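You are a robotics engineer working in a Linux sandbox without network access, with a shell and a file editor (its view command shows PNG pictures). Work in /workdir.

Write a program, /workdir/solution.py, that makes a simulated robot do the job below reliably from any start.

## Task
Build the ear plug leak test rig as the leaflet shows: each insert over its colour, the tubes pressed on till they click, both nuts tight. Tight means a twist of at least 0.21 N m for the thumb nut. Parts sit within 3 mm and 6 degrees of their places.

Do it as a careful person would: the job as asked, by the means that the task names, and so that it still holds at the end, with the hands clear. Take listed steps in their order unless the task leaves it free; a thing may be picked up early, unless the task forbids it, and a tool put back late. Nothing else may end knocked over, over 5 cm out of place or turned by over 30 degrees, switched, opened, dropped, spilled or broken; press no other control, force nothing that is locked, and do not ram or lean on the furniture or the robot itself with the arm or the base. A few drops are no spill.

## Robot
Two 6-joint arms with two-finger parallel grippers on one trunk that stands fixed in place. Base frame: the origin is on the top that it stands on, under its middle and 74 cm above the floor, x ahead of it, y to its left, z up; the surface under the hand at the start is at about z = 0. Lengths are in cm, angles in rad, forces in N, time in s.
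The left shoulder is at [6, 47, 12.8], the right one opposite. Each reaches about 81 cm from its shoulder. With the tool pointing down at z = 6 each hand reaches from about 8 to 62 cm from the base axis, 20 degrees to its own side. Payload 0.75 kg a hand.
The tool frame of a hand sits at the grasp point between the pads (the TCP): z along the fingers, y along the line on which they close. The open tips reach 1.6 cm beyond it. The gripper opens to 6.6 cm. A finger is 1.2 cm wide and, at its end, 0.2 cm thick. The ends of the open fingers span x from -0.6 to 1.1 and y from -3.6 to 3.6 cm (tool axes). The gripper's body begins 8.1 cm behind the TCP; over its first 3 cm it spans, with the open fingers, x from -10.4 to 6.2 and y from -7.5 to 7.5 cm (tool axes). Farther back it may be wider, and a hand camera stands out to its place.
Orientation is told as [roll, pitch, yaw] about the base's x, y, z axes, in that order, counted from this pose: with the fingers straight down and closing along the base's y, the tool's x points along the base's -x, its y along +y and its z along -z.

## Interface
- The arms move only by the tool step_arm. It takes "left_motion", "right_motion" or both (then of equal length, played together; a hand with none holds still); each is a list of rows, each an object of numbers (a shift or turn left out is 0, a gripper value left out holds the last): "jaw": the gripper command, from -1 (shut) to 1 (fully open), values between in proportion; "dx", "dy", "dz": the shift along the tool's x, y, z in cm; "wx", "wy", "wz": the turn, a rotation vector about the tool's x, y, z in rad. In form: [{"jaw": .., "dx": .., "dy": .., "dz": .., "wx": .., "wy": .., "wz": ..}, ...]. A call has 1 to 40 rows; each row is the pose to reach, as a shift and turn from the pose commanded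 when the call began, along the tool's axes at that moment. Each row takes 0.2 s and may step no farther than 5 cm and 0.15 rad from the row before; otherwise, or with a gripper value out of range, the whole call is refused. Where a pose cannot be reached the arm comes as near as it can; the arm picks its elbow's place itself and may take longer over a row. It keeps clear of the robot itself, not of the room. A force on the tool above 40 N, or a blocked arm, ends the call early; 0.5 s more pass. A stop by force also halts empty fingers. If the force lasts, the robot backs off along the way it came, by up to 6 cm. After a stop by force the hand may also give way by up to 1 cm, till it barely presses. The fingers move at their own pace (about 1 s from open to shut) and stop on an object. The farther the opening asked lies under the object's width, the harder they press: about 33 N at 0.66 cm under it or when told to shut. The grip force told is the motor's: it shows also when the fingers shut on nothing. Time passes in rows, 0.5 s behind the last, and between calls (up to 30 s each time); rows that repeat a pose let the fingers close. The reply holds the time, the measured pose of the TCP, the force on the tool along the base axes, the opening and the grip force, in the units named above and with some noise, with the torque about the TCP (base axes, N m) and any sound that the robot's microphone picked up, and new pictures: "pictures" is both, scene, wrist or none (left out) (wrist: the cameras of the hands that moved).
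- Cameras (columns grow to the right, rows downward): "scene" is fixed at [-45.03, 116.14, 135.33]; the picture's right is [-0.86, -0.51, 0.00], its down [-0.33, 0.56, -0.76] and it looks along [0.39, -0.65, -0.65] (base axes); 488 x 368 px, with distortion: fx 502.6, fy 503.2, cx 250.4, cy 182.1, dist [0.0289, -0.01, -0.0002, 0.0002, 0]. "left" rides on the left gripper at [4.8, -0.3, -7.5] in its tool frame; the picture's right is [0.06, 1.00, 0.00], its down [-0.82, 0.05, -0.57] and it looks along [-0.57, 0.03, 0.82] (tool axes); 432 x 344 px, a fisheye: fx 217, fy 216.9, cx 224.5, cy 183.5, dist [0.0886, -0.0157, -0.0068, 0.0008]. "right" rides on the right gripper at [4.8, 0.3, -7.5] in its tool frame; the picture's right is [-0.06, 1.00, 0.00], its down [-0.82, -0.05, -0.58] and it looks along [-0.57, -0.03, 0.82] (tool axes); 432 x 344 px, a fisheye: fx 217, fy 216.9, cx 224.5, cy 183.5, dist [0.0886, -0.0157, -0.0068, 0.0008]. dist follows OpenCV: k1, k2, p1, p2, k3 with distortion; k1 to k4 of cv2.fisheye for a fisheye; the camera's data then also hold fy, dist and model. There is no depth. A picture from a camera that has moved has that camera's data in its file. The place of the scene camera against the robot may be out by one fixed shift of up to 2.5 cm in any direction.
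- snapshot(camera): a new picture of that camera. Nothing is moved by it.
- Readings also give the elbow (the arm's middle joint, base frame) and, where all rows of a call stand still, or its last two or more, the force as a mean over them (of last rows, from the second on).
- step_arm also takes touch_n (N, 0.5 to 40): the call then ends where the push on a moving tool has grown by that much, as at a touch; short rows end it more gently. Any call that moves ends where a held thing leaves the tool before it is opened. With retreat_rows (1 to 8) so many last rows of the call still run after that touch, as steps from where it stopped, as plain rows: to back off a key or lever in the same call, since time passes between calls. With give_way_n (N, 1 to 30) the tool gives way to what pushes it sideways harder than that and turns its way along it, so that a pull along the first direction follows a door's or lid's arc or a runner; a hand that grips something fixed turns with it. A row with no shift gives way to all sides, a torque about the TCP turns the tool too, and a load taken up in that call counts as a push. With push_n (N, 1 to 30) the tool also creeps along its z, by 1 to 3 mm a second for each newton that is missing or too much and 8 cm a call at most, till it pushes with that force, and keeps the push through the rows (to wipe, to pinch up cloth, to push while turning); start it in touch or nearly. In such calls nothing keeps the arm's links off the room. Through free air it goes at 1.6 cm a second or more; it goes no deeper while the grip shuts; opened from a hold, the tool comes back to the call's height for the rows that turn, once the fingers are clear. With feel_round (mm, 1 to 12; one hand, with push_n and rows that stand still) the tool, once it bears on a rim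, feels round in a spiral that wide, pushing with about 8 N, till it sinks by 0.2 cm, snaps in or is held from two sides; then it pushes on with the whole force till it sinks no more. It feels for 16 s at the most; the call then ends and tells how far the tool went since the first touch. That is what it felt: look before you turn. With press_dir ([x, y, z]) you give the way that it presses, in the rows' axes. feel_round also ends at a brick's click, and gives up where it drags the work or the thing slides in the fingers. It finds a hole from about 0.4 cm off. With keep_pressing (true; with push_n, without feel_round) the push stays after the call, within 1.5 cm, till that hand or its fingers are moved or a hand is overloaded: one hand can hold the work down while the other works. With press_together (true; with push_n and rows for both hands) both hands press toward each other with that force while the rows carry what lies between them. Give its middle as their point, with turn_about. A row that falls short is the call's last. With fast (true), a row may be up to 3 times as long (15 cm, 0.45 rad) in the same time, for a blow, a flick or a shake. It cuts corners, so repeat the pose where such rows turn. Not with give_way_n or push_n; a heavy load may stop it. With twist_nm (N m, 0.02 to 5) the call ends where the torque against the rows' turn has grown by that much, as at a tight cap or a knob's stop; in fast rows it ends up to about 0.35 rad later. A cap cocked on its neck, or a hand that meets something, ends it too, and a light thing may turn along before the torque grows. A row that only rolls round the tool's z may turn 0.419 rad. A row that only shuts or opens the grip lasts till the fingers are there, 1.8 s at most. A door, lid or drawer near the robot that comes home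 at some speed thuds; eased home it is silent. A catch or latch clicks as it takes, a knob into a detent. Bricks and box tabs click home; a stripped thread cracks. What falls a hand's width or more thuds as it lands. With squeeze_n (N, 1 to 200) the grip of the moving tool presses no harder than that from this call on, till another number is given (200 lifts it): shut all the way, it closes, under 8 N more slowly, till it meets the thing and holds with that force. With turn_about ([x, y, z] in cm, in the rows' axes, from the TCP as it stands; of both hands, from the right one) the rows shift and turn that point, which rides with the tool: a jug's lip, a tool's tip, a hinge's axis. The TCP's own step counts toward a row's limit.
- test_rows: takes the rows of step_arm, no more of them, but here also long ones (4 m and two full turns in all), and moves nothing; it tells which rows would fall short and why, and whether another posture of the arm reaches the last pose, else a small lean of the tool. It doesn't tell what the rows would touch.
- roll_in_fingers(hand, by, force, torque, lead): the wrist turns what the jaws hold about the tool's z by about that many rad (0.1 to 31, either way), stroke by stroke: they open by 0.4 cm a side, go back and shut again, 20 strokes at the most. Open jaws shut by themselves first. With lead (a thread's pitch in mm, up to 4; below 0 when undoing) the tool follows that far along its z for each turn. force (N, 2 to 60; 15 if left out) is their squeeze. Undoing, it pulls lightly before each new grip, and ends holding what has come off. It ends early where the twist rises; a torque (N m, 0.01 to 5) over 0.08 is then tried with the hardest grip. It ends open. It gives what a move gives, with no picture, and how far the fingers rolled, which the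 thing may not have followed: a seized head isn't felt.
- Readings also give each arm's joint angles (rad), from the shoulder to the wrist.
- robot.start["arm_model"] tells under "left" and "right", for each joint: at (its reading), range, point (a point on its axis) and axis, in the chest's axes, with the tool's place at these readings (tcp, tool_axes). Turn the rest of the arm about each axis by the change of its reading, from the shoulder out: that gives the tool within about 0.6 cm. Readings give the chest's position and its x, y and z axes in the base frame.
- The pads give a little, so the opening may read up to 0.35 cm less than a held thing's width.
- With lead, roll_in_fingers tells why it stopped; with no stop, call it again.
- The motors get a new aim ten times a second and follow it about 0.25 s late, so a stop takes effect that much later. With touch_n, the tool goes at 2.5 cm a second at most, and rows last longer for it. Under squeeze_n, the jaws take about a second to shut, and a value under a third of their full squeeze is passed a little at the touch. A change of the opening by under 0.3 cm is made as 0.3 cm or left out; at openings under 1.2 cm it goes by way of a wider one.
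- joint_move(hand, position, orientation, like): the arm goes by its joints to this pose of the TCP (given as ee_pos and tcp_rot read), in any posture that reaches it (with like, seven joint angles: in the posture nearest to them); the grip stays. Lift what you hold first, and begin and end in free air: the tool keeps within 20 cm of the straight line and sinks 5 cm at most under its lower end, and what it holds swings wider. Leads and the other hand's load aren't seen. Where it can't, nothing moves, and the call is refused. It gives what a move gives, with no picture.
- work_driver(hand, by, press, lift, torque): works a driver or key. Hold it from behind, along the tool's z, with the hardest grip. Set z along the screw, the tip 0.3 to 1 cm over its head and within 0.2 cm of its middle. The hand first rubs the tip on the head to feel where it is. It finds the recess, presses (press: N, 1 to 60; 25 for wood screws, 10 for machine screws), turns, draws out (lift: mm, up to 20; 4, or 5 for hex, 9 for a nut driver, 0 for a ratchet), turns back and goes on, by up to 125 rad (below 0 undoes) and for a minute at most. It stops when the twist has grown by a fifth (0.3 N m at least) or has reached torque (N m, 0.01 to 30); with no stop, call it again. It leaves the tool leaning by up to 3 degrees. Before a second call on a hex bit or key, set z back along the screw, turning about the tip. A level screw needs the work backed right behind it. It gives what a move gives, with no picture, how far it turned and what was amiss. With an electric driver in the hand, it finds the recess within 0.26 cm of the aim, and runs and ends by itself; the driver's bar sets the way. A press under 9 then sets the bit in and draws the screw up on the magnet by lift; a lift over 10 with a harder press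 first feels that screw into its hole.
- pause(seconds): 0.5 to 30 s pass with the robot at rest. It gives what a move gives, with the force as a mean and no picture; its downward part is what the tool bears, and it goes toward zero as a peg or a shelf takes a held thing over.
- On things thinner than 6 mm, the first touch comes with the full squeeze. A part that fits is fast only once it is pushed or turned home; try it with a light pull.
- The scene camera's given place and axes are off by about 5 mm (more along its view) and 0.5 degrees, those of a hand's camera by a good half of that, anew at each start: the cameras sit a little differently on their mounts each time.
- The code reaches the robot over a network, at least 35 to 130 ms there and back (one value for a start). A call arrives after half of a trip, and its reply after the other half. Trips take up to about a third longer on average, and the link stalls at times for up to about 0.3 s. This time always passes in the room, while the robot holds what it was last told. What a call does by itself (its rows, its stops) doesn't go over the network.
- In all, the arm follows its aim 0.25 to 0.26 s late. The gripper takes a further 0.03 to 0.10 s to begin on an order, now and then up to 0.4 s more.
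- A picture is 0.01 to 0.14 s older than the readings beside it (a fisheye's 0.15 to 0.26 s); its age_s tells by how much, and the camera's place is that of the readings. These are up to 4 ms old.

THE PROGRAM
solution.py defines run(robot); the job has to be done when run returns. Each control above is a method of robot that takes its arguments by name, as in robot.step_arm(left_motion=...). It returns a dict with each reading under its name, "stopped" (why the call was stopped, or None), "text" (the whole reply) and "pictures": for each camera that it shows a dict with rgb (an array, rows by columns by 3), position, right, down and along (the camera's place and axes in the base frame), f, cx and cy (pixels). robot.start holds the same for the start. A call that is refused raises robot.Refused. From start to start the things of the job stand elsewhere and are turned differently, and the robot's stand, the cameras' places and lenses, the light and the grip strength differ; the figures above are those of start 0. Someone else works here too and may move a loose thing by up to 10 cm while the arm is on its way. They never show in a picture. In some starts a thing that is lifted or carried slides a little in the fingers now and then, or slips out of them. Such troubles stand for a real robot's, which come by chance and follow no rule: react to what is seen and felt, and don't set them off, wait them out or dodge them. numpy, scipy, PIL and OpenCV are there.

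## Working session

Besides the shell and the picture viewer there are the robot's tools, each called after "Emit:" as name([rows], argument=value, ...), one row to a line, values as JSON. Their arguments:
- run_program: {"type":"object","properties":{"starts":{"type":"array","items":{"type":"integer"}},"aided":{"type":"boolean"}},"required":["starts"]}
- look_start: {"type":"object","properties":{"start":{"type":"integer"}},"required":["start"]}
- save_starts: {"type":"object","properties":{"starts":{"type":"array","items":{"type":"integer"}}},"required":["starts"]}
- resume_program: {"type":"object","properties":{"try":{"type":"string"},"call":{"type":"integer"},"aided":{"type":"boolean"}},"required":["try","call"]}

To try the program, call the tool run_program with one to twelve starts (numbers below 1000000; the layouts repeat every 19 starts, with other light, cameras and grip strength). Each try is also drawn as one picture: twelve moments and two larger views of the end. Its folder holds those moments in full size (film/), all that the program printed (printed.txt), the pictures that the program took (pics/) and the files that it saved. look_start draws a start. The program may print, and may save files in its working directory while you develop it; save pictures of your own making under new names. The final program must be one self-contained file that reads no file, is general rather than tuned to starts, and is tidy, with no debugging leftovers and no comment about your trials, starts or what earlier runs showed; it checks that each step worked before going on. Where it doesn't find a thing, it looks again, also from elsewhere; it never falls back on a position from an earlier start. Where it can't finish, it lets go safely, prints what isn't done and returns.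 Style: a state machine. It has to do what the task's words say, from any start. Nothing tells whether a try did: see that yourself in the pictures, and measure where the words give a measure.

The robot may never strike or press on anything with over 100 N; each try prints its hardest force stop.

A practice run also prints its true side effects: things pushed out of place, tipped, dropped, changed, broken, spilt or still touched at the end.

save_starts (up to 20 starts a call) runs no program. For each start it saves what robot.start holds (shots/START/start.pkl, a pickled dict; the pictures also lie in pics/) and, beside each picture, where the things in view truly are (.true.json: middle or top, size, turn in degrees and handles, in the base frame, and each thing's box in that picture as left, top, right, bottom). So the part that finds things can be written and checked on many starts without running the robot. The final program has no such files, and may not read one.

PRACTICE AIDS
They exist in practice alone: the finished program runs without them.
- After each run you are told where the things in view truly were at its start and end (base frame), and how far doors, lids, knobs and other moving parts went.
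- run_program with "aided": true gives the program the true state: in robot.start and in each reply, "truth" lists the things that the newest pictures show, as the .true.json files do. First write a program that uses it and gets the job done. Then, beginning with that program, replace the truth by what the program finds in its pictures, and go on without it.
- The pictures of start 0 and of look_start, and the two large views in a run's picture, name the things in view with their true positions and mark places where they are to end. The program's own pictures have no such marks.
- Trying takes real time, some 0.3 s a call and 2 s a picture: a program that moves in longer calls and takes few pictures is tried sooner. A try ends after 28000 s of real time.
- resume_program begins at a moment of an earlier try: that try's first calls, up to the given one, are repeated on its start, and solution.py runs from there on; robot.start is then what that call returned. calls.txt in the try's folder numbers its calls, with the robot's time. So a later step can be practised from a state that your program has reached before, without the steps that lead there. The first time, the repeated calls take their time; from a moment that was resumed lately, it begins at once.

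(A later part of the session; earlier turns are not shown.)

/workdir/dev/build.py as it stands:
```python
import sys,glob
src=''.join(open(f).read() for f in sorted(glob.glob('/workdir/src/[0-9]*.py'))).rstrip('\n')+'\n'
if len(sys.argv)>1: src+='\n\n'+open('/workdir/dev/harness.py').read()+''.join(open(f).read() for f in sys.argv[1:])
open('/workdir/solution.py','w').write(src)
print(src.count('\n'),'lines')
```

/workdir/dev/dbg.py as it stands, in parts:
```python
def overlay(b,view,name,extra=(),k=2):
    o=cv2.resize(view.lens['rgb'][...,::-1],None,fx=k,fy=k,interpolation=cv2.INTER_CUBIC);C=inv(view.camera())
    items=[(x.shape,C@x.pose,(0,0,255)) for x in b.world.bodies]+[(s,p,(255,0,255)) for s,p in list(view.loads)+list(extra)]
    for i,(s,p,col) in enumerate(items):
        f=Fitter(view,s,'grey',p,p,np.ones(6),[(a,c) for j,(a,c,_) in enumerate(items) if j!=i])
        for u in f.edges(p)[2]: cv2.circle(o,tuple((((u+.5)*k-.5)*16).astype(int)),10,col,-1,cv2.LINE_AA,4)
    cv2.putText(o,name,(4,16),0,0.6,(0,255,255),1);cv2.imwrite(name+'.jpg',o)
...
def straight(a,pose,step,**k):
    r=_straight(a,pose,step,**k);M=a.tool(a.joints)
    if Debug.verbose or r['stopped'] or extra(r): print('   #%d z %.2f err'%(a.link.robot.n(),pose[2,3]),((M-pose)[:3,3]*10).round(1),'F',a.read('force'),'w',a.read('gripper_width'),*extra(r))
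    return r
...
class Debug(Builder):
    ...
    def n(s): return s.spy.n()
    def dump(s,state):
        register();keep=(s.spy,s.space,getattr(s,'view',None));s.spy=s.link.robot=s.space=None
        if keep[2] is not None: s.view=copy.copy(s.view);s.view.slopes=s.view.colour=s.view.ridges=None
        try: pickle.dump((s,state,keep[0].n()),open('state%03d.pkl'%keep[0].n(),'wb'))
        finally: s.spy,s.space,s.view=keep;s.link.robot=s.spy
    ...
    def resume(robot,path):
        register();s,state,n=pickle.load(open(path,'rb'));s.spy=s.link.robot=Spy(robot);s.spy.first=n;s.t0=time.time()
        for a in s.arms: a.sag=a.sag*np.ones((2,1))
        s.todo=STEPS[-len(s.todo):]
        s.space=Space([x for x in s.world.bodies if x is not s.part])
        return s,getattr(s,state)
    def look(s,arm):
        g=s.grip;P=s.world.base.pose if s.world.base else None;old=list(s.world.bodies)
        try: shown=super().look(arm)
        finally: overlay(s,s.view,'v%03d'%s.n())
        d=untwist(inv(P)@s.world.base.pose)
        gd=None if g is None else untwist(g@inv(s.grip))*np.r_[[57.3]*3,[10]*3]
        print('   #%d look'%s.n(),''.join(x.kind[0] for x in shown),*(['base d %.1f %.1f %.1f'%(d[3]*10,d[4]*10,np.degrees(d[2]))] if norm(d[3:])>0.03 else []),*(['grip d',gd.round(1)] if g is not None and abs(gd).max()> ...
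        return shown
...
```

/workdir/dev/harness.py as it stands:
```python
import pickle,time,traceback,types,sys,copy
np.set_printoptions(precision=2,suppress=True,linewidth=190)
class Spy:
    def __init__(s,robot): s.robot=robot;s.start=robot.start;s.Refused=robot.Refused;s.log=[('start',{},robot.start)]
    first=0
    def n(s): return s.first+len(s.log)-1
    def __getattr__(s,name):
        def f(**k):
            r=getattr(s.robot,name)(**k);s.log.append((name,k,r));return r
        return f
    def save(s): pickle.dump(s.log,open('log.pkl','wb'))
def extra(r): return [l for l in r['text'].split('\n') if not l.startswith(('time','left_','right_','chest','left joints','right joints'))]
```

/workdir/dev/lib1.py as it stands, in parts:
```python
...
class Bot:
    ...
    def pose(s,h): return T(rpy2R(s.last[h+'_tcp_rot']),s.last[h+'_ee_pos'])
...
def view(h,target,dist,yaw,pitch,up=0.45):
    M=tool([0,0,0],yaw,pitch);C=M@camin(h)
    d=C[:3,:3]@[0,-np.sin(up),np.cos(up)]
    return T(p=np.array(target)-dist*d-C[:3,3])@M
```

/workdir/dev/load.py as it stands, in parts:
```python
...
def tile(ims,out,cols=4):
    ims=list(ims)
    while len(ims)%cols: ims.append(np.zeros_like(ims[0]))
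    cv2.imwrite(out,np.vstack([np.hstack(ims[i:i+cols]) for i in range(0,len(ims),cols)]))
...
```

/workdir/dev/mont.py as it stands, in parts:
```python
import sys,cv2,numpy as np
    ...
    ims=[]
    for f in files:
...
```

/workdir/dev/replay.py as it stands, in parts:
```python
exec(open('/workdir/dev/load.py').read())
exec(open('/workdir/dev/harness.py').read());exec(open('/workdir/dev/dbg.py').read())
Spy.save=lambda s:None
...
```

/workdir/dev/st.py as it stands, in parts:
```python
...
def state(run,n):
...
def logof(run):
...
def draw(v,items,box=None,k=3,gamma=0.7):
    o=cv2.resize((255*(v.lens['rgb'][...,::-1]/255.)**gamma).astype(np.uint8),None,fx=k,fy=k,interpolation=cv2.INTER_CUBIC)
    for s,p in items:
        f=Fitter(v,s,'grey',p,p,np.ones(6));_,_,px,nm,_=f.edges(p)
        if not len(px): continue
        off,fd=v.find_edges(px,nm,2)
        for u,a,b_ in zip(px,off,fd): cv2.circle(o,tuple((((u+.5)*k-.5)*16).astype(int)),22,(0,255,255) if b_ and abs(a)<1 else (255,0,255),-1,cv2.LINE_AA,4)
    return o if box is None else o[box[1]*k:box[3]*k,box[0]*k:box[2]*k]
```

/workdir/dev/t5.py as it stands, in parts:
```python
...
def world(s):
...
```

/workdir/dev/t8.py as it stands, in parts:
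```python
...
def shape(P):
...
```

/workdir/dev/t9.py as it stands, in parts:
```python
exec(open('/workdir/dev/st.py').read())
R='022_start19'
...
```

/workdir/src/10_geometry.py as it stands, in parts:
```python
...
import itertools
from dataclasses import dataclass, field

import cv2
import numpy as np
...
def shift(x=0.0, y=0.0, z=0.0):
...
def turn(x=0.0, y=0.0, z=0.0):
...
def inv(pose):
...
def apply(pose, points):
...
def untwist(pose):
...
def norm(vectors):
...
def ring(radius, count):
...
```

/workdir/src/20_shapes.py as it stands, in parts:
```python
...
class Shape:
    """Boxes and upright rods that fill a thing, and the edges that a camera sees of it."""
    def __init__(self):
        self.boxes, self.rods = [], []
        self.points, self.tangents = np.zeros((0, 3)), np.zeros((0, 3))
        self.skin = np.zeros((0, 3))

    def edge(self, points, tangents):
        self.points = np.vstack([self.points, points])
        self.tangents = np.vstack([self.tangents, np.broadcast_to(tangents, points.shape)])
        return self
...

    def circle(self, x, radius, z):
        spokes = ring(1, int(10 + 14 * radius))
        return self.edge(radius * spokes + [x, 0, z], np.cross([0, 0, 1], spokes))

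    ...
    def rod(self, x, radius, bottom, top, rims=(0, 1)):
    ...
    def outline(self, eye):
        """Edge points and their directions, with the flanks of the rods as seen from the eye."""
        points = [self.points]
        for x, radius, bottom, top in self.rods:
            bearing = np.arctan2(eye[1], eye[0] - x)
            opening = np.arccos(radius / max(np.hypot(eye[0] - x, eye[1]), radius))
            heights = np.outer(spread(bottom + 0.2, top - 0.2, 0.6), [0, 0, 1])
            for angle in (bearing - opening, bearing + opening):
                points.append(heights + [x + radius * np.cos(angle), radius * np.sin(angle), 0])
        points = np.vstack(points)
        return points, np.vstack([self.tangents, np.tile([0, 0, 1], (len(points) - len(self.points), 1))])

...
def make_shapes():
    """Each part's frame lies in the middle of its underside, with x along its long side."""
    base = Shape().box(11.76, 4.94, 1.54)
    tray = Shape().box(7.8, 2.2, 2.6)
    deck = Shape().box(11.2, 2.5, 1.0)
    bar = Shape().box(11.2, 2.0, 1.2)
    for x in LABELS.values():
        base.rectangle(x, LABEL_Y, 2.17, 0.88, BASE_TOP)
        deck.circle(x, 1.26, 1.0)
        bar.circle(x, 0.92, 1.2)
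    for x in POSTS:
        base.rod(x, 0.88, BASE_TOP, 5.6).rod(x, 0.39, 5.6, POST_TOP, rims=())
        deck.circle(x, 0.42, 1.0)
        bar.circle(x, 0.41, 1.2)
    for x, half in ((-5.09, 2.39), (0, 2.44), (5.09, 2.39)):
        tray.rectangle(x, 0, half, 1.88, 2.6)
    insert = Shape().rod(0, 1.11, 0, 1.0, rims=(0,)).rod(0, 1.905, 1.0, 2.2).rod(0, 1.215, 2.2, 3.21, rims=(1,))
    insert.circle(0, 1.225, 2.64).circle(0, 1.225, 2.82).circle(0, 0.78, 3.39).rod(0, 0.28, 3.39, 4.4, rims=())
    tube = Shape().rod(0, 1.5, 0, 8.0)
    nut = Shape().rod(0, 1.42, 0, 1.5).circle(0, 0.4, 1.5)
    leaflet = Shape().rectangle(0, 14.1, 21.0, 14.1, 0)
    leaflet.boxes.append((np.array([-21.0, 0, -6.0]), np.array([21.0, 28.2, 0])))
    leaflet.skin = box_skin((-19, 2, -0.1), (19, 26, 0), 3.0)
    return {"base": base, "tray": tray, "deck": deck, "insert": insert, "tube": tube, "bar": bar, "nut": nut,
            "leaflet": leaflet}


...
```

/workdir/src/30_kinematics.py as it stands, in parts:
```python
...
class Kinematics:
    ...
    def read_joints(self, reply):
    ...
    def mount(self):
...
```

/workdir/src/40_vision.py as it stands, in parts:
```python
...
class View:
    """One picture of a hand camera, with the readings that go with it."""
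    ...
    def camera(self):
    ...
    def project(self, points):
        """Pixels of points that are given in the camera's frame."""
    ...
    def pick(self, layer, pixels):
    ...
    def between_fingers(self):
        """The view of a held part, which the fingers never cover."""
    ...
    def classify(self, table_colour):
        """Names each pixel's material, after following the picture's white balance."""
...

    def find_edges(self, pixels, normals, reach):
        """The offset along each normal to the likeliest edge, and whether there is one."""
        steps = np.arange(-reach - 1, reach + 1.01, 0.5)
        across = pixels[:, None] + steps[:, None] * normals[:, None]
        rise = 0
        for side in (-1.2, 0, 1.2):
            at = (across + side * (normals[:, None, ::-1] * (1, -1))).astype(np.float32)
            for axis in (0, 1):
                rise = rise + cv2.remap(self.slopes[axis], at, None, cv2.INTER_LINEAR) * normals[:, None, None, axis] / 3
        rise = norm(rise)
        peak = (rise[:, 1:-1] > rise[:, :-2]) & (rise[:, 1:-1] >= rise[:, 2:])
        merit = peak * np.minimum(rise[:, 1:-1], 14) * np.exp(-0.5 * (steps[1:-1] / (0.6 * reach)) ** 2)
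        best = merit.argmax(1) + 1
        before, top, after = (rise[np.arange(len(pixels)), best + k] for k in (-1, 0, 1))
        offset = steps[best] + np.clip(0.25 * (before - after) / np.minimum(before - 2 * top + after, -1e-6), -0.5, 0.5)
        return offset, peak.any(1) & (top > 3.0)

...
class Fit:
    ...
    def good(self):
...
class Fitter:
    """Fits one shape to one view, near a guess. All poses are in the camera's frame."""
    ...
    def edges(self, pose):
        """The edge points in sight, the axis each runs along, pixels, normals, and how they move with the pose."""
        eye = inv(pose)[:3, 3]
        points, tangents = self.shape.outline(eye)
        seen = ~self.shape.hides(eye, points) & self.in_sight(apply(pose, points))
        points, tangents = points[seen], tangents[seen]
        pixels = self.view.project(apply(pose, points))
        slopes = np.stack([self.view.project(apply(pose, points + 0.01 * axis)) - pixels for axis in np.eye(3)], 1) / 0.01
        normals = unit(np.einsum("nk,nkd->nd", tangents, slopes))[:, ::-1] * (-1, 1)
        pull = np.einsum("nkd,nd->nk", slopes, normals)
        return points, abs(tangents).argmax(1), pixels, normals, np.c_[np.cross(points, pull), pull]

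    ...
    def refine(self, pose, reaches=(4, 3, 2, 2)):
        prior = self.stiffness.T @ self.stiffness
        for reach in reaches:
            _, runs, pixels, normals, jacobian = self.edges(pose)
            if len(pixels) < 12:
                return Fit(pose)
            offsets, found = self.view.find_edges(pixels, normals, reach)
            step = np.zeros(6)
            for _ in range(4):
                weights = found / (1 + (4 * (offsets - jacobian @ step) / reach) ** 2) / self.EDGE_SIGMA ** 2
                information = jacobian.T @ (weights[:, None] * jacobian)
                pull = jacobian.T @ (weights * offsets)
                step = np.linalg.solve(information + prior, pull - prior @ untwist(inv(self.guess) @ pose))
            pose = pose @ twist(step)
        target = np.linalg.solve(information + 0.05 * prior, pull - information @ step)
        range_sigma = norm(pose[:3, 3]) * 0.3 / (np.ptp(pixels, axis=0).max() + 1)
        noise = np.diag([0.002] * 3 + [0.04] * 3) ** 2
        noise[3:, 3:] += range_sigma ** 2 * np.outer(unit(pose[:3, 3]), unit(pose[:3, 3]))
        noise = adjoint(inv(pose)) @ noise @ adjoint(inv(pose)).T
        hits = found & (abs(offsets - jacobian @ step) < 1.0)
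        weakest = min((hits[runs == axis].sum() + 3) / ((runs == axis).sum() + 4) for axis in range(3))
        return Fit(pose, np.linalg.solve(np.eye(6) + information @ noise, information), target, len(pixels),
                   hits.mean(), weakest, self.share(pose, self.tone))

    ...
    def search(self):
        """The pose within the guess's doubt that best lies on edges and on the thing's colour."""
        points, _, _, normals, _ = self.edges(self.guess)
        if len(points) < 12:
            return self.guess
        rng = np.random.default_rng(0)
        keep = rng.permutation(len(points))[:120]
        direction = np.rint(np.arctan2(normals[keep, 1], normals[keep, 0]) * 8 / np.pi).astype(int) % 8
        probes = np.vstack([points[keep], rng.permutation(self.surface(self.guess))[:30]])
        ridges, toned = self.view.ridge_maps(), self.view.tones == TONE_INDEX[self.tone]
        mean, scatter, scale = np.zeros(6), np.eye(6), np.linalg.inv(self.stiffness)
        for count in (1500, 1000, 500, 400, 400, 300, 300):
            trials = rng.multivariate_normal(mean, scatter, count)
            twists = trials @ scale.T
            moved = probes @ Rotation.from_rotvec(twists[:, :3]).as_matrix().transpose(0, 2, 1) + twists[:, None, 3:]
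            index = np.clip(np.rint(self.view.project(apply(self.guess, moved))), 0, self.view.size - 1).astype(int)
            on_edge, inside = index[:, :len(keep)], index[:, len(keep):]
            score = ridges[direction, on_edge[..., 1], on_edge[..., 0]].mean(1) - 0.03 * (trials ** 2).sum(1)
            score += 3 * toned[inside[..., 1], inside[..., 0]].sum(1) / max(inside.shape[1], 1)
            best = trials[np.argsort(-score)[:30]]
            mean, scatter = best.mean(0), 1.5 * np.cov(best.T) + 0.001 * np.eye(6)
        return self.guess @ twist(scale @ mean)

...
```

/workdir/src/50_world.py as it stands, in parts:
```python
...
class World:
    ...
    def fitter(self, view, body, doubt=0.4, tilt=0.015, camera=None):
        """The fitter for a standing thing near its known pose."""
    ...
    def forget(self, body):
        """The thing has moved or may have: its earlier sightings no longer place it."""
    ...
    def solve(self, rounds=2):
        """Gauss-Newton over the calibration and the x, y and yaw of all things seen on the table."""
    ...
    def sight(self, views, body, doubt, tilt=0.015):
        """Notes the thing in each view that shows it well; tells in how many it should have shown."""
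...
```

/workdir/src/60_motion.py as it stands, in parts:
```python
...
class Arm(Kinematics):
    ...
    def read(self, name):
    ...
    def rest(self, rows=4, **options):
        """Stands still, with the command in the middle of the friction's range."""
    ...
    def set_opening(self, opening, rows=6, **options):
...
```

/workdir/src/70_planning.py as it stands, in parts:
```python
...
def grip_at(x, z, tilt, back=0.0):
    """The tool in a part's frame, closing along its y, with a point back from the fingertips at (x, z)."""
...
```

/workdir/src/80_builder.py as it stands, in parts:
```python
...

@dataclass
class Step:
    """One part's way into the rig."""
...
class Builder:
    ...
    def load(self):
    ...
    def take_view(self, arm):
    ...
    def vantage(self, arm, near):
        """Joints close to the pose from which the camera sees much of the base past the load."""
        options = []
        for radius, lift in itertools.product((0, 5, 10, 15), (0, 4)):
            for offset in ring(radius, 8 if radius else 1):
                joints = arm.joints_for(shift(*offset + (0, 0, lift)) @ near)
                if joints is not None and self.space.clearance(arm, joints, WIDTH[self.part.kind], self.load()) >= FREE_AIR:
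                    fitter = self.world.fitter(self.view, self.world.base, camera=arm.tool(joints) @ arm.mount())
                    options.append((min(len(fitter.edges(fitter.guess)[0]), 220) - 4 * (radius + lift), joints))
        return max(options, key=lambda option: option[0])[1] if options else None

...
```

View /workdir/dev/m.png

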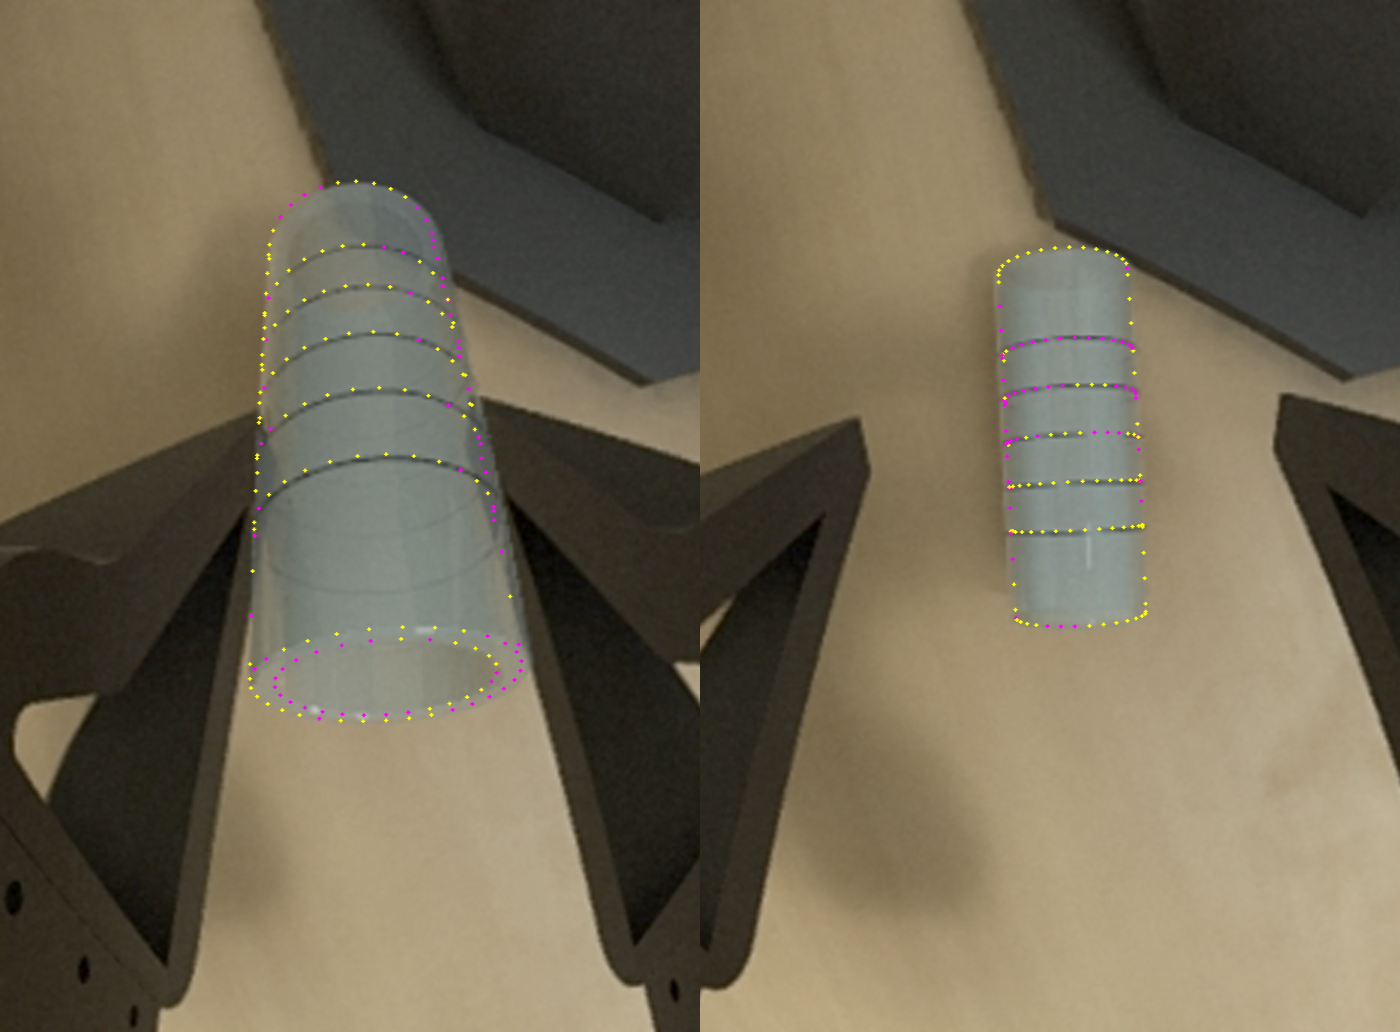

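```bash
cd /workdir && python - <<'EOF'
import re
def sub(f,a,b,n=1):
    s=open(f).read();assert s.count(a)>=1,(f,a);open(f,'w').write(s.replace(a,b) if n==0 else s.replace(a,b,n))
open('dev/ed.py','w').write('''def sub(f,a,b,n=1):
    f=__import__('glob').glob('/workdir/src/%s*.py'%f)[0] if str(f).isdigit() else f
    s=open(f).read();assert s.count(a)>=1,(f,a);assert n==0 or s.count(a)==1,('many',a);open(f,'w').write(s.replace(a,b))
''')
exec(open('dev/ed.py').read())
sub(20,'''        self.skin = np.zeros((0, 3))

    def edge(self, points, tangents):
        self.points = np.vstack([self.points, points])
''','''        self.printed = np.zeros(0, bool)  # a thin dark line, not the border between two faces
        self.skin = np.zeros((0, 3))

    def edge(self, points, tangents, printed=False):
        self.points = np.vstack([self.points, points])
        self.printed = np.r_[self.printed, np.full(len(points), printed)]
''')
sub(20,'''    def circle(self, x, radius, z):
        spokes = ring(1, int(10 + 14 * radius))
        return self.edge(radius * spokes + [x, 0, z], np.cross([0, 0, 1], spokes))''','''    def circle(self, x, radius, z, printed=False):
        spokes = ring(1, int(10 + (7 if printed else 14) * radius))
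        return self.edge(radius * spokes + [x, 0, z], np.cross([0, 0, 1], spokes), printed)''')
sub(20,'''        return points, np.vstack([self.tangents, np.tile([0, 0, 1], (len(points) - len(self.points), 1))])''',
'''        flanks = len(points) - len(self.points)
        return points, np.vstack([self.tangents, np.tile([0, 0, 1], (flanks, 1))]), np.pad(self.printed, (0, flanks))''')
sub(20,'''    tube = Shape().rod(0, 1.5, 0, 8.0)
''','''    tube = Shape().rod(0, 1.5, 0, 8.0).circle(0, 1.23, 0).circle(0, 1.23, 8.0)
    for z in range(2, 7):
        tube.circle(0, 1.5, z, printed=True)
''')
sub(40,'''    def find_edges(self, pixels, normals, reach):''','''    def find_edges(self, pixels, normals, printed, reach):''')
sub(40,'''        rise = norm(rise)
''','''        rise = np.where(printed[:, None], 3 * np.gradient(rise.mean(2), axis=1), norm(rise))
''')
sub(40,'''        """The edge points in sight, the axis each runs along, pixels, normals, and how they move with the pose."""
        eye = inv(pose)[:3, 3]
        points, tangents = self.shape.outline(eye)
''','''        eye = inv(pose)[:3, 3]
        points, tangents, printed = self.shape.outline(eye)
''')
sub(40,'''        return points, abs(tangents).argmax(1), pixels, normals, np.c_[np.cross(points, pull), pull]''',
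'''        return Edges(points, abs(tangents).argmax(1), printed[seen], pixels, normals, np.c_[np.cross(points, pull), pull])''')
sub(40,'''@dataclass
class Fit:''','''class Edges(NamedTuple):
    """The edge points of a thing that are in sight."""
    points: np.ndarray
    runs: np.ndarray      # the thing's axis along which each edge runs
    printed: np.ndarray
    pixels: np.ndarray
    normals: np.ndarray
    jacobian: np.ndarray  # how far each pixel moves along its normal with the thing's pose


@dataclass
class Fit:''')
sub(40,'''            _, runs, pixels, normals, jacobian = self.edges(pose)''','''            _, runs, printed, pixels, normals, jacobian = self.edges(pose)''')
sub(40,'''self.view.find_edges(pixels, normals, reach)''','''self.view.find_edges(pixels, normals, printed, reach)''')
sub(40,'''        points, _, _, normals, _ = self.edges(self.guess)''','''        points, _, _, _, normals, _ = self.edges(self.guess)''')
sub(10,'''from dataclasses import dataclass, field
''','''from dataclasses import dataclass, field
from typing import NamedTuple
''')
sub(80,'len(fitter.edges(fitter.guess)[0])','len(fitter.edges(fitter.guess).points)')
sub('dev/dbg.py','f.edges(p)[2]','f.edges(p).pixels')
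sub('dev/st.py','_,_,px,nm,_=f.edges(p)','_,_,pr,px,nm,_=f.edges(p)')
sub('dev/st.py','v.find_edges(px,nm,2)','v.find_edges(px,nm,pr,2)')
EOF
cat > dev/e5.py <<'EOF'
def wide(b,view,g):
    tc=inv(view.arm.mount());ax=tc@shift(z=1.0);v=view.between_fingers();fs=[]
    for a in (0,-.2,.2,-.4,.4,-.6,.6):
        fs.append(Fitter(v,b.part.shape,b.part.tone,ax@turn(y=a)@inv(ax)@tc@inv(g),ax,(0.01,0.1,0.01,0.4,0.05,0.4)).run())
        if fs[-1].good() and fs[-1].matched>0.7: break
    f=max(fs,key=lambda f:f.count*f.matched)
    view.loads=[(b.part.shape,f.pose)];overlay(b,view,'v%03d'%b.n())
    print('  #%d'%b.n(),f.count,'%.2f'%f.matched,(untwist(inv(ax)@f.pose@g@inv(tc)@ax)*np.r_[[57.3]*3,[10]*3]).round(1),view.opening)
    return inv(view.arm.mount()@f.pose)
def run(robot):
    b,st=Debug.resume(robot,'/workdir/runs/022_start19/state215.pkl');Debug.verbose=False
    arm=b.arm
    try:
        for tilt,h,back in ((-58,5,1.25),(-58,5,1.25),(-45,5.5,1.25),(-75,4.5,1.25),(-90,4,1.15)):
            print(tilt,h,back)
            tool=b.part.pose@b.pick.symmetry@grip_at(0,h,np.radians(tilt),back)
            arm.straight(shift(z=5.5)@tool,1.0,jaw=1);b.look(arm)
            tool=b.part.pose@b.pick.symmetry@grip_at(0,h,np.radians(tilt),back)
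            arm.straight(shift(z=5.5)@tool,1.0,jaw=0.4)
            for z in (3,1,.35,0): arm.straight(shift(z=z)@tool,0.5)
            arm.set_opening(0,8)
            g=inv(b.part.pose@b.pick.symmetry)@arm.tool(arm.joints)
            for z in (0,1,5.5):
                if z: arm.straight(shift(z=z)@tool,1.0)
                g2=wide(b,b.take_view(arm),g)
            for z in (2,.5,0): arm.straight(shift(z=z)@tool,0.3)
            arm.set_opening(4.6)
            arm.straight(shift(z=5.5)@tool,1.0)
    except Exception: print(traceback.format_exc()[-900:])
    finally: b.spy.save()
EOF
python dev/build.py dev/dbg.py dev/e5.py
```

```text
1513 lines
```

Emit:
resume_program(try="022_start19", call=215)

```text
start 19: the program ran to its end; ended at 796 s after 90 calls; force stops 4, the hardest at 57 N; side effects: none; picture: runs/023_start19/film.png
truly, at the start (base frame, cm): leak rig base middle [32.3, -1.0, 9.5], turned -80.0 degrees; drip tray middle [17.8, 3.5, 1.3], turned -78.0 degrees; deck plate middle [35.0, 16.0, 0.5], turned 0.0 degrees; canal insert middle [6.1, -7.5, 2.2], turned -169.0 degrees; canal insert middle [27.0, -17.4, 2.2], turned -14.0 degrees; canal insert middle [36.4, 26.8, 2.2], turned -58.0 degrees; clamp bar middle [41.6, -35.2, 0.6], turned 74.0 degrees; water tube middle [45.5, 7.4, 1.5], turned 37.0 degrees; water tube middle [45.1, -2.0, 1.5], turned -97.0 degrees; water tube middle [17.5, -37.2, 1.5], turned 165.0 degrees; thumb nut middle [29.2, 24.5, 0.8], turned 117.0 degrees; thumb nut middle [12.8, 17.3, 0.8], turned -146.0 degrees; teal swim shirt middle [33.3, 62.0, 3.0], its own corners (two of the hem, then the upper outer ends) [[25.6, 64.1, 0.2], [32.2, 59.1, 0.5], [32.1, 53.4, 0.1], [27.8, 70.9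, 0.1]], the middle of its top edge [43.2, 59.5, 0.9], 18% lying open
truly, at the end (base frame, cm): leak rig base middle [32.3, -1.0, 9.5], turned -80.0 degrees; drip tray middle [32.2, -1.1, 2.9], turned -80.0 degrees; deck plate middle [32.3, -1.0, 6.1], turned 100.0 degrees; canal insert middle [31.4, 4.1, 7.8], turned 162.0 degrees; canal insert middle [32.3, -1.0, 7.8], turned -2.0 degrees; canal insert middle [33.2, -6.1, 7.8], turned -99.0 degrees; clamp bar middle [41.6, -35.2, 0.6], turned 74.0 degrees; water tube middle [45.5, 7.4, 1.5], turned 37.0 degrees; water tube middle [45.1, -2.0, 1.5], turned -97.0 degrees; water tube middle [16.5, -36.6, 1.5], turned 169.0 degrees; thumb nut middle [29.2, 24.5, 0.8], turned 117.0 degrees; thumb nut middle [12.8, 17.3, 0.8], turned -146.0 degrees
#296 157 0.62 [-0.7 -0.  -0.2 -1.6  1.5 -0.1] 0.99
   #297 z 3.05 err [-2.2 -2.9 14.7] F [0.1 2.  5.2] w 1.03 right hand out of reach, approached as far as the arm can: row 7 (row 7: the arm would meet the robot's body; short by 0.4 cm and 0.035 rad) the right upper arm leant on something, up to 40 N hardest press of base, trunk or arm so far: 43 N stops so far: 4, the hardest at 50 N stopped in row 7 (right hand): the force on the tool passed its limit at 50 N (the readings are from after the stop); the commanded pose is now the measured one
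  #298 157 0.66 [-0.6 -0.4 -1.  -2.3  1.2 -0.4] 0.99
   #299 z 7.55 err [ -6.4  -6.7 -27.1] F [1.  0.1 1.7] w 0.99 the right upper arm leant on something, up to 42 N hardest press of base, trunk or arm so far: 43 N stops so far: 5, the hardest at 50 N stopped in row 7 (right hand): the arm was blocked (upper arm on something outside); the commanded pose is now the measured one
  #300 157 0.67 [-0.2 -2.  -0.9 -5.4  0.7  1.4] 0.99
   #301 z 4.05 err [-1.5 -7.7  4.6] F [ 0.6 -0.4 19.7] w 0.99 the right upper arm leant on something, up to 48 N hardest press of base, trunk or arm so far: 48 N stops so far: 6, the hardest at 50 N stopped in row 12 (right hand): the arm was blocked (upper arm on something outside); the commanded pose is now the measured one
   #302 z 2.55 err [-0.4 -7.4 19.6] F [-2.7  0.4 20.1] w 0.99 the right upper arm leant on something, up to 36 N hardest press of base, trunk or arm so far: 48 N stops so far: 7, the hardest at 57 N stopped in row 5 (right hand): the force on the tool passed its limit at 57 N (the readings are from after the stop); the commanded pose is now the measured one
   #303 z 2.05 err [-0.2 -7.2 24.7] F [-1.6  0.1 18.4] w 0.99 right hand out of reach, approached as far as the arm can: row 5 (row 5: the arm would meet the robot's body; short by 0.4 cm and 0.017 rad) the right upper arm leant on something, up to 42 N hardest press of base, trunk or arm so far: 48 N stops so far: 8, the hardest at 57 N stopped in row 5 (right hand): the force on the tool passed its limit at 48 N (the readings are from after the stop); the commanded pose is now the measured one
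   #305 z 7.55 err [ -2.9  -6.6 -29.7] F [ 3.2  1.2 -0.3] w 4.6 the right upper arm leant on something, up to 53 N hardest press of base, trunk or arm so far: 52 N stops so far: 9, the hardest at 57 N stopped in row 8 (right hand): the arm was blocked (upper arm on something outside); the commanded pose is now the measured one
```

```bash
cd /workdir && cut -c1-170 runs/023_start19/printed.txt | head -40; ls runs/023_start19/v*.jpg | tr '\n' ' '
```

```text
-58 5 1.25
   #217 look bt
  #224 115 0.74 [-0.  -0.2  0.2  0.7  0.8 -1.7] 3.08
  #226 115 0.75 [ 0.  -0.8  0.2  0.6  0.9 -1.7] 3.08
  #228 157 0.70 [  0.6 -25.4  -0.3   0.8   1.3  -5.2] 3.08
-58 5 1.25
   #235 look bt
  #242 115 0.77 [-0.  -0.2 -0.   0.8 -0.2 -1.3] 3.08
  #244 115 0.79 [-0.1 -1.6  0.1  0.8 -0.2 -1.4] 3.08
  #246 146 0.62 [  0.2 -46.6  -0.2   2.8  -0.5  -8.3] 3.08
-45 5.5 1.25
   #253 look bt
  #260 157 0.78 [-0.4 -0.1  0.4  0.7  0.2 -1.3] 3.08
  #262 157 0.76 [-0.3 -0.5  0.4  0.8  0.2 -1.5] 3.08
  #264 145 0.63 [ -0.5 -42.7   0.3   3.7   0.1  -7.5] 3.04
-75 4.5 1.25
   #271 look bt
  #278 115 0.76 [ 0.1  0.3 -0.2  0.4  0.5 -1.2] 3.0
  #280 115 0.77 [ 0.1 -8.7 -0.1  0.1  0.7 -2.7] 2.96
  #282 157 0.38 [  0.6 -32.4  -0.8  -0.4   0.5   3. ] 2.89
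-90 4 1.15
   #288 z 7.55 err [ -7.3  -6.1 -22. ] F [ 4.5  1.5 -2.6] w 6.57 the right upper arm leant on something, up to 44 N hardest press of base, trunk or arm so far: 43 N stops
   #289 look t
   #290 z 7.55 err [ -6.6  -7.3 -21.3] F [-0.6 -2.3 -1.7] w 4.67 right hand out of reach, approached as far as the arm can: row 5 (row 5: the arm would meet the robot's b
   #291 z 5.05 err [-5.3 -4.1 -4.5] F [-0.3 -1.  -0.9] w 4.67 the right upper arm leant on something, up to 39 N hardest press of base, trunk or arm so far: 43 N stops so
   #292 z 3.05 err [-3.1 -3.2 13.5] F [ 4.9  5.8 -1.8] w 4.67 right hand out of reach, approached as far as the arm can: row 5 (row 5: the arm would meet the robot's body
   #293 z 2.40 err [-3.5 -3.3 19.8] F [ 4.   6.  -1.9] w 4.67 right hand out of reach, approached as far as the arm can: row 3 (row 3: the arm would meet the robot's body
   #294 z 2.05 err [-3.6 -3.4 23.2] F [ 5.5  4.8 -2.3] w 4.67 right hand out of reach, approached as far as the arm can: row 2 (row 2: the arm would meet the robot's body
  #296 157 0.62 [-0.7 -0.  -0.2 -1.6  1.5 -0.1] 0.99
   #297 z 3.05 err [-2.2 -2.9 14.7] F [0.1 2.  5.2] w 1.03 right hand out of reach, approached as far as the arm can: row 7 (row 7: the arm would meet the robot's body; s
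  #298 157 0.66 [-0.6 -0.4 -1.  -2.3  1.2 -0.4] 0.99
   #299 z 7.55 err [ -6.4  -6.7 -27.1] F [1.  0.1 1.7] w 0.99 the right upper arm leant on something, up to 42 N hardest press of base, trunk or arm so far: 43 N stops so
  #300 157 0.67 [-0.2 -2.  -0.9 -5.4  0.7  1.4] 0.99
   #301 z 4.05 err [-1.5 -7.7  4.6] F [ 0.6 -0.4 19.7] w 0.99 the right upper arm leant on something, up to 48 N hardest press of base, trunk or arm so far: 48 N stops so
   #302 z 2.55 err [-0.4 -7.4 19.6] F [-2.7  0.4 20.1] w 0.99 the right upper arm leant on something, up to 36 N hardest press of base, trunk or arm so far: 48 N stops so
   #303 z 2.05 err [-0.2 -7.2 24.7] F [-1.6  0.1 18.4] w 0.99 right hand out of reach, approached as far as the arm can: row 5 (row 5: the arm would meet the robot's body
   #305 z 7.55 err [ -2.9  -6.6 -29.7] F [ 3.2  1.2 -0.3] w 4.6 the right upper arm leant on something, up to 53 N hardest press of base, trunk or arm so far: 52 N stops 
runs/023_start19/v217.jpg runs/023_start19/v224.jpg runs/023_start19/v226.jpg runs/023_start19/v228.jpg runs/023_start19/v235.jpg runs/023_start19/v242.jpg runs/023_start19/v244.jpg runs/023_start19/v246.jpg runs/023_start19/v253.jpg runs/023_start19/v260.jpg runs/023_start19/v262.jpg runs/023_start19/v264.jpg runs/023_start19/v271.jpg runs/023_start19/v278.jpg runs/023_start19/v280.jpg runs/023_start19/v282.jpg runs/023_start19/v289.jpg runs/023_start19/v296.jpg runs/023_start19/v298.jpg runs/023_start19/v300.jpg 
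```

View /workdir/runs/023_start19/film.png

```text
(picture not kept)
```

```bash
cd /workdir && cat > dev/t10.py <<'EOF'
exec(open('/workdir/dev/st.py').read())
b=state('022_start19',215);arm=b.arm
L=pickle.load(open('runs/023_start19/log.pkl','rb'))
for n in (217,224,253,271,278,282,288,289,291,294):
    r=L[n-215][2];print(n,r['time'],arm.read_joints(r),r['right_elbow'],r['right_force'])
for R in ('012_start19','020_start19','022_start19'):
    for n,x in logof(R).items():
        if n and x[0]=='step_arm':
            rows=x[1].get('left_motion') or x[1].get('right_motion')
            if rows[0].get('jaw')==-1: a='left' if 'left_motion' in x[1] else 'right';print(R,n,x[2][a+'_gripper_width'],x[2][a+'_grasp_force'])
EOF
python dev/t10.py; cd runs/023_start19; python ../../dev/mont.py ../../dev/m.png 3 0.6 v224.jpg v226.jpg v228.jpg v246.jpg v280.jpg v282.jpg
```

```text
217 587.8 [ 0.97 -0.1   2.36 -0.21  1.43 -0.29] [7.6, -44.59, 43.3] [-1.5, 0.2, 0.3]
224 603.2 [ 0.97  0.06  2.43 -0.22  1.22 -0.25] [10.31, -40.69, 42.41] [-1.3, -1.2, -0.2]
253 672.7 [ 1.02  0.09  2.26 -0.23  1.58 -0.23] [10.5, -39.8, 42.19] [1.8, 2.1, -0.4]
271 719.5 [ 0.89 -0.36  2.51 -0.15  1.25 -0.43] [2.8, -51.02, 42.99] [0.2, 1.1, -0.6]
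278 735.7 [ 0.92 -0.19  2.6  -0.16  1.   -0.38] [6.11, -46.91, 43.41] [-0.3, 1.1, -3.2]
282 744.2 [ 0.92 -0.35  2.5  -0.14  1.26 -0.42] [3.11, -50.79, 43.0] [0.9, 2.0, 0.2]
288 763.2 [ 0.8  -0.4   2.61 -0.06  1.14 -0.57] [1.69, -51.39, 42.8] [4.5, 1.5, -2.6]
289 764.9 [ 0.8  -0.4   2.6  -0.06  1.15 -0.58] [1.69, -51.39, 42.8] [0.3, -2.9, -2.2]
291 769.2 [ 0.8  -0.4   2.63 -0.06  1.08 -0.59] [1.69, -51.39, 42.8] [-0.3, -1.0, -0.9]
294 773.0 [ 0.79 -0.4   2.64 -0.05  1.05 -0.6 ] [1.58, -51.4, 42.79] [5.5, 4.8, -2.3]
012_start19 47 4.22 33.1
012_start19 70 4.94 33.2
020_start19 137 3.65 32.9
020_start19 167 3.65 32.6
020_start19 195 3.65 32.9
022_start19 137 3.65 33.0
022_start19 166 3.65 32.9
022_start19 192 3.65 32.9
022_start19 221 3.08 32.6
```

View /workdir/dev/m.png

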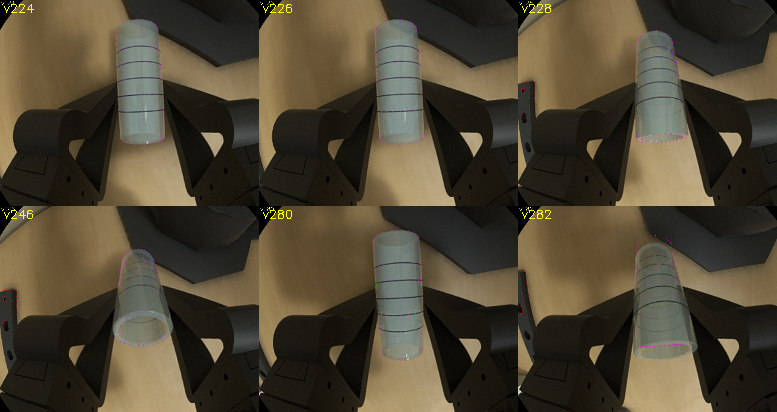

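```bash
cd /workdir && cat > dev/wide.py <<'EOF'
def wide(b,view,g,tag=''):
    tc=inv(view.arm.mount());ax=tc@shift(z=1.0);v=view.between_fingers();fs=[]
    for a in (0,-.2,.2,-.4,.4,-.6,.6,-.8,.8):
        fs.append(Fitter(v,b.part.shape,b.part.tone,ax@turn(y=a)@inv(ax)@tc@inv(g),ax,(0.01,0.1,0.01,0.4,0.05,0.4)).run())
        if fs[-1].good() and fs[-1].matched>0.7: break
    f=max(fs,key=lambda f:f.count*f.matched)
    view.loads=[(b.part.shape,f.pose)];overlay(b,view,'v%03d'%b.n())
    d=(untwist(inv(ax)@f.pose@g@inv(tc)@ax)*np.r_[[57.3]*3,[10]*3]).round(1)
    print('  #%d'%b.n(),tag,'%.2f'%f.matched,d[[1,3,5]],view.opening,view.arm.read('grasp_force'))
    return inv(view.arm.mount()@f.pose)
EOF
cat > dev/e5.py <<'EOF'
def trial(b,tilt,h,back,sq=200,stages=(0,1,1,1,5.5,5.5)):
    arm=b.arm;print(tilt,h,back,sq)
    T=lambda:b.part.pose@b.pick.symmetry@grip_at(0,h,np.radians(tilt),back)
    arm.straight(shift(z=5.5)@T(),1.0,jaw=1);b.look(arm);tool=T()
    arm.straight(shift(z=5.5)@tool,1.0,jaw=0.4)
    for z in (3,1,.35,0): arm.straight(shift(z=z)@tool,0.5)
    arm.set_opening(0,8,squeeze_n=sq)
    g=inv(b.part.pose@b.pick.symmetry)@arm.tool(arm.joints);last=0
    for z in stages:
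        if z!=last: arm.straight(shift(z=z)@tool,1.0)
        elif z: arm.rest(15)
        last=z;wide(b,b.take_view(arm),g,z)
    for z in (2,.5,0): arm.straight(shift(z=z)@tool,0.3)
    arm.set_opening(4.6)
    arm.straight(shift(z=5.5)@tool,1.0)
def run(robot):
    b,st=Debug.resume(robot,'/workdir/runs/022_start19/state215.pkl');Debug.verbose=False
    arm=b.arm
    try:
        tool=b.pick.tool(b.part.pose)
        arm.straight(shift(z=5.5)@tool,1.0,jaw=0.4)
        for z in (3,1,.35,0): arm.straight(shift(z=z)@tool,0.5)
        arm.set_opening(0,8)
        M=shift(22,-23)@turn(z=-1.2)@shift(*-b.part.centre*[1,1,0])
        arm.straight(shift(z=4)@tool,1.0);arm.straight(shift(z=4)@M@tool,1.5)
        for z in (2,.5,0): arm.straight(shift(z=z)@M@tool,0.3)
        arm.set_opening(4.6);arm.straight(shift(z=5.5)@M@tool,1.0,jaw=1)
        b.world.forget(b.part);b.part.pose=M@b.part.pose
        v=b.take_view(arm);b.world.sight([v],b.part,1.0);b.world.solve();b.look(arm);b.dump('grasp');print('state',b.n())
        trial(b,-58,5,1.25)
        trial(b,-90,4,1.2)
        trial(b,-58,5,1.25,10,(0,5.5,5.5))
        trial(b,-58,4,0.6,200,(0,5.5,5.5))
    except Exception: print(traceback.format_exc()[-900:])
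    finally: b.spy.save()
EOF
python dev/build.py dev/dbg.py dev/wide.py dev/e5.py
```

```text
1528 lines
```

Emit:
resume_program(try="022_start19", call=215)

```text
start 19: the program ran to its end; ended at 834 s after 99 calls; force stops 0; side effects: none; picture: runs/024_start19/film.png
truly, at the start (base frame, cm): leak rig base middle [32.3, -1.0, 9.5], turned -80.0 degrees; drip tray middle [17.8, 3.5, 1.3], turned -78.0 degrees; deck plate middle [35.0, 16.0, 0.5], turned 0.0 degrees; canal insert middle [6.1, -7.5, 2.2], turned -169.0 degrees; canal insert middle [27.0, -17.4, 2.2], turned -14.0 degrees; canal insert middle [36.4, 26.8, 2.2], turned -58.0 degrees; clamp bar middle [41.6, -35.2, 0.6], turned 74.0 degrees; water tube middle [45.5, 7.4, 1.5], turned 37.0 degrees; water tube middle [45.1, -2.0, 1.5], turned -97.0 degrees; water tube middle [17.5, -37.2, 1.5], turned 165.0 degrees; thumb nut middle [29.2, 24.5, 0.8], turned 117.0 degrees; thumb nut middle [12.8, 17.3, 0.8], turned -146.0 degrees; teal swim shirt middle [33.3, 62.0, 3.0], its own corners (two of the hem, then the upper outer ends) [[25.6, 64.1, 0.2], [32.2, 59.1, 0.5], [32.1, 53.4, 0.1], [27.8, 70.9, 0.1]], the middle of its top edge [43.2, 59.5, 0.9], 18% lying open
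truly, at the end (base frame, cm): leak rig base middle [32.3, -1.0, 9.5], turned -80.0 degrees; drip tray middle [32.2, -1.1, 2.9], turned -80.0 degrees; deck plate middle [32.3, -1.0, 6.1], turned 100.0 degrees; canal insert middle [31.4, 4.1, 7.8], turned 162.0 degrees; canal insert middle [32.3, -1.0, 7.8], turned -2.0 degrees; canal insert middle [33.2, -6.1, 7.8], turned -99.0 degrees; clamp bar middle [41.6, -35.2, 0.6], turned 74.0 degrees; water tube middle [45.5, 7.4, 1.5], turned 37.0 degrees; water tube middle [45.1, -2.0, 1.5], turned -97.0 degrees; water tube middle [22.1, -23.0, 1.5], turned 97.0 degrees; thumb nut middle [29.2, 24.5, 0.8], turned 117.0 degrees; thumb nut middle [12.8, 17.3, 0.8], turned -146.0 degrees; teal swim shirt middle [33.3, 62.0, 3.0], its own corners (two of the hem, then the upper outer ends) [[25.6, 64.1, 0.2], [32.2, 59.1, 0.5], [32.1, 53.4, 0.1], [27.8, 70.9, 0.1]], the middle of its top edge [43.2, 59.5, 0.9], 18% lying open; leak rig leaflet middle [60.4, -4.0, 13.3], turned -90.0 degrees
   #230 look t
state 230
-58 5 1.25 200
   #232 look t
  #239 0 0.75 [ 0.2  1.  -1.3] 3.04 33.3
  #241 1 0.77 [ 0.3  1.  -1.2] 3.04 33.2
  #243 1 0.76 [ 0.3  1.  -1.2] 3.04 33.0
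  #245 1 0.76 [ 0.3  1.  -1.3] 3.04 33.1
  #247 5.5 0.70 [ 0.3  1.  -1.4] 3.04 33.0
  #249 5.5 0.71 [ 0.1  0.9 -1.5] 3.04 32.8
-90 4 1.2 200
   #256 look bt
  #263 0 0.75 [ 0.7  0.  -1.4] 3.0 33.2
  #265 1 0.70 [ 0.6 -0.1 -1.2] 3.0 32.9
  #267 1 0.70 [ 0.6 -0.1 -1.2] 3.0 33.0
  #269 1 0.68 [ 0.4 -0.1 -1.3] 3.0 32.9
  #271 5.5 0.73 [ 0.3 -0.2 -1.3] 3.0 33.3
  #273 5.5 0.74 [ 0.3 -0.1 -1.5] 3.0 33.3
-58 5 1.25 10
   #280 look t
  #287 0 0.72 [-0.   0.7 -1.2] 3.12 8.4
  #289 5.5 0.71 [-0.   0.8 -1.2] 3.12 8.2
  #291 5.5 0.70 [-0.2  0.7 -1.3] 3.12 8.7
-58 4 0.6 200
   #298 look t
  #305 0 0.83 [ 0.1  0.6 -1.2] 3.08 32.9
  #307 5.5 0.77 [-0.1  0.7 -1.3] 3.08 32.6
  #309 5.5 0.74 [-0.1  0.7 -1.3] 3.08 32.6
```

```bash
cd /workdir && ls runs/023_start19/film runs/023_start19/pics | head -50; cat > dev/t10.py <<'EOF'
exec(open('/workdir/dev/st.py').read())
b=state('022_start19',215);arm=b.arm
L=pickle.load(open('runs/023_start19/log.pkl','rb'))
for n in (225,226,227,228,245,246,263,264,281,282):
    r=L[n-215][2];print(n,r['right_force'],r['right_torque'])
L2=pickle.load(open('runs/024_start19/log.pkl','rb'))
for n in (222,246,247,270,271,288):
    r=L2[n-215][2];print(n,r['right_force'],r['right_torque'])
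ims=[]
for n in (217,228,246,289):
    v=View(arm,L[n-215][2]);v.classify(b.table_colour);o=draw(v,[],None,2,0.45)
    C=inv(v.camera())
    for r_,z in ((10.5,0),(7,5),(12,4)):
        for u in v.project(apply(C,ring(r_,80)+(6,-47,z))): cv2.circle(o,tuple((u*2).astype(int)),1,(0,255,255) if z==0 else (255,0,255) if z==5 else (0,255,0),-1)
    ims.append(o[:460])
tile(ims,'dev/m.png',2)
EOF
python dev/t10.py
```

```text
runs/023_start19/film:
00_368s.png
01_388s.png
02_434s.png
03_458s.png
04_482s.png
05_538s.png
06_575s.png
07_638s.png
08_671s.png
09_707s.png
10_789s.png
11_796s.png

runs/023_start19/pics:
263_right.json
263_right.png
265_right.json
265_right.png
272_right.json
272_right.png
275_right.json
275_right.png
277_right.json
277_right.png
284_right.json
284_right.png
292_right.json
292_right.png
294_right.json
294_right.png
296_right.json
296_right.png
304_right.json
304_right.png
311_right.json
311_right.png
313_right.json
313_right.png
315_right.json
315_right.png
323_right.json
323_right.png
330_right.json
330_right.png
332_right.json
332_right.png
334_right.json
334_right.png
342_right.json
225 [0.8, 1.8, -7.8] [0.24, -0.18, 0.05]
226 [1.2, 4.1, -2.9] [0.02, 0.01, -0.04]
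227 [2.8, 1.1, -6.7] [0.26, -0.18, 0.09]
228 [4.3, 2.5, 0.5] [-0.02, -0.01, 0.05]
245 [0.9, 1.4, -5.6] [0.21, -0.12, 0.06]
246 [-1.7, -1.0, -0.4] [0.08, -0.07, 0.02]
263 [0.3, 0.2, -6.1] [0.23, -0.15, 0.07]
264 [0.0, -0.3, -2.2] [0.16, -0.07, 0.02]
281 [0.8, 0.4, -5.3] [0.13, 0.01, 0.03]
282 [0.9, 2.0, 0.2] [-0.14, 0.07, 0.01]
222 [0.9, 0.8, -5.0] [0.18, -0.13, 0.09]
246 [-1.3, -0.6, -4.7] [0.09, -0.1, -0.02]
247 [-2.6, -2.7, -1.7] [0.06, -0.18, -0.03]
270 [0.8, -0.7, -4.5] [0.14, -0.1, -0.02]
271 [0.2, 3.8, -1.8] [-0.06, 0.06, -0.01]
288 [-1.5, -0.9, -4.6] [0.12, -0.1, -0.09]
```

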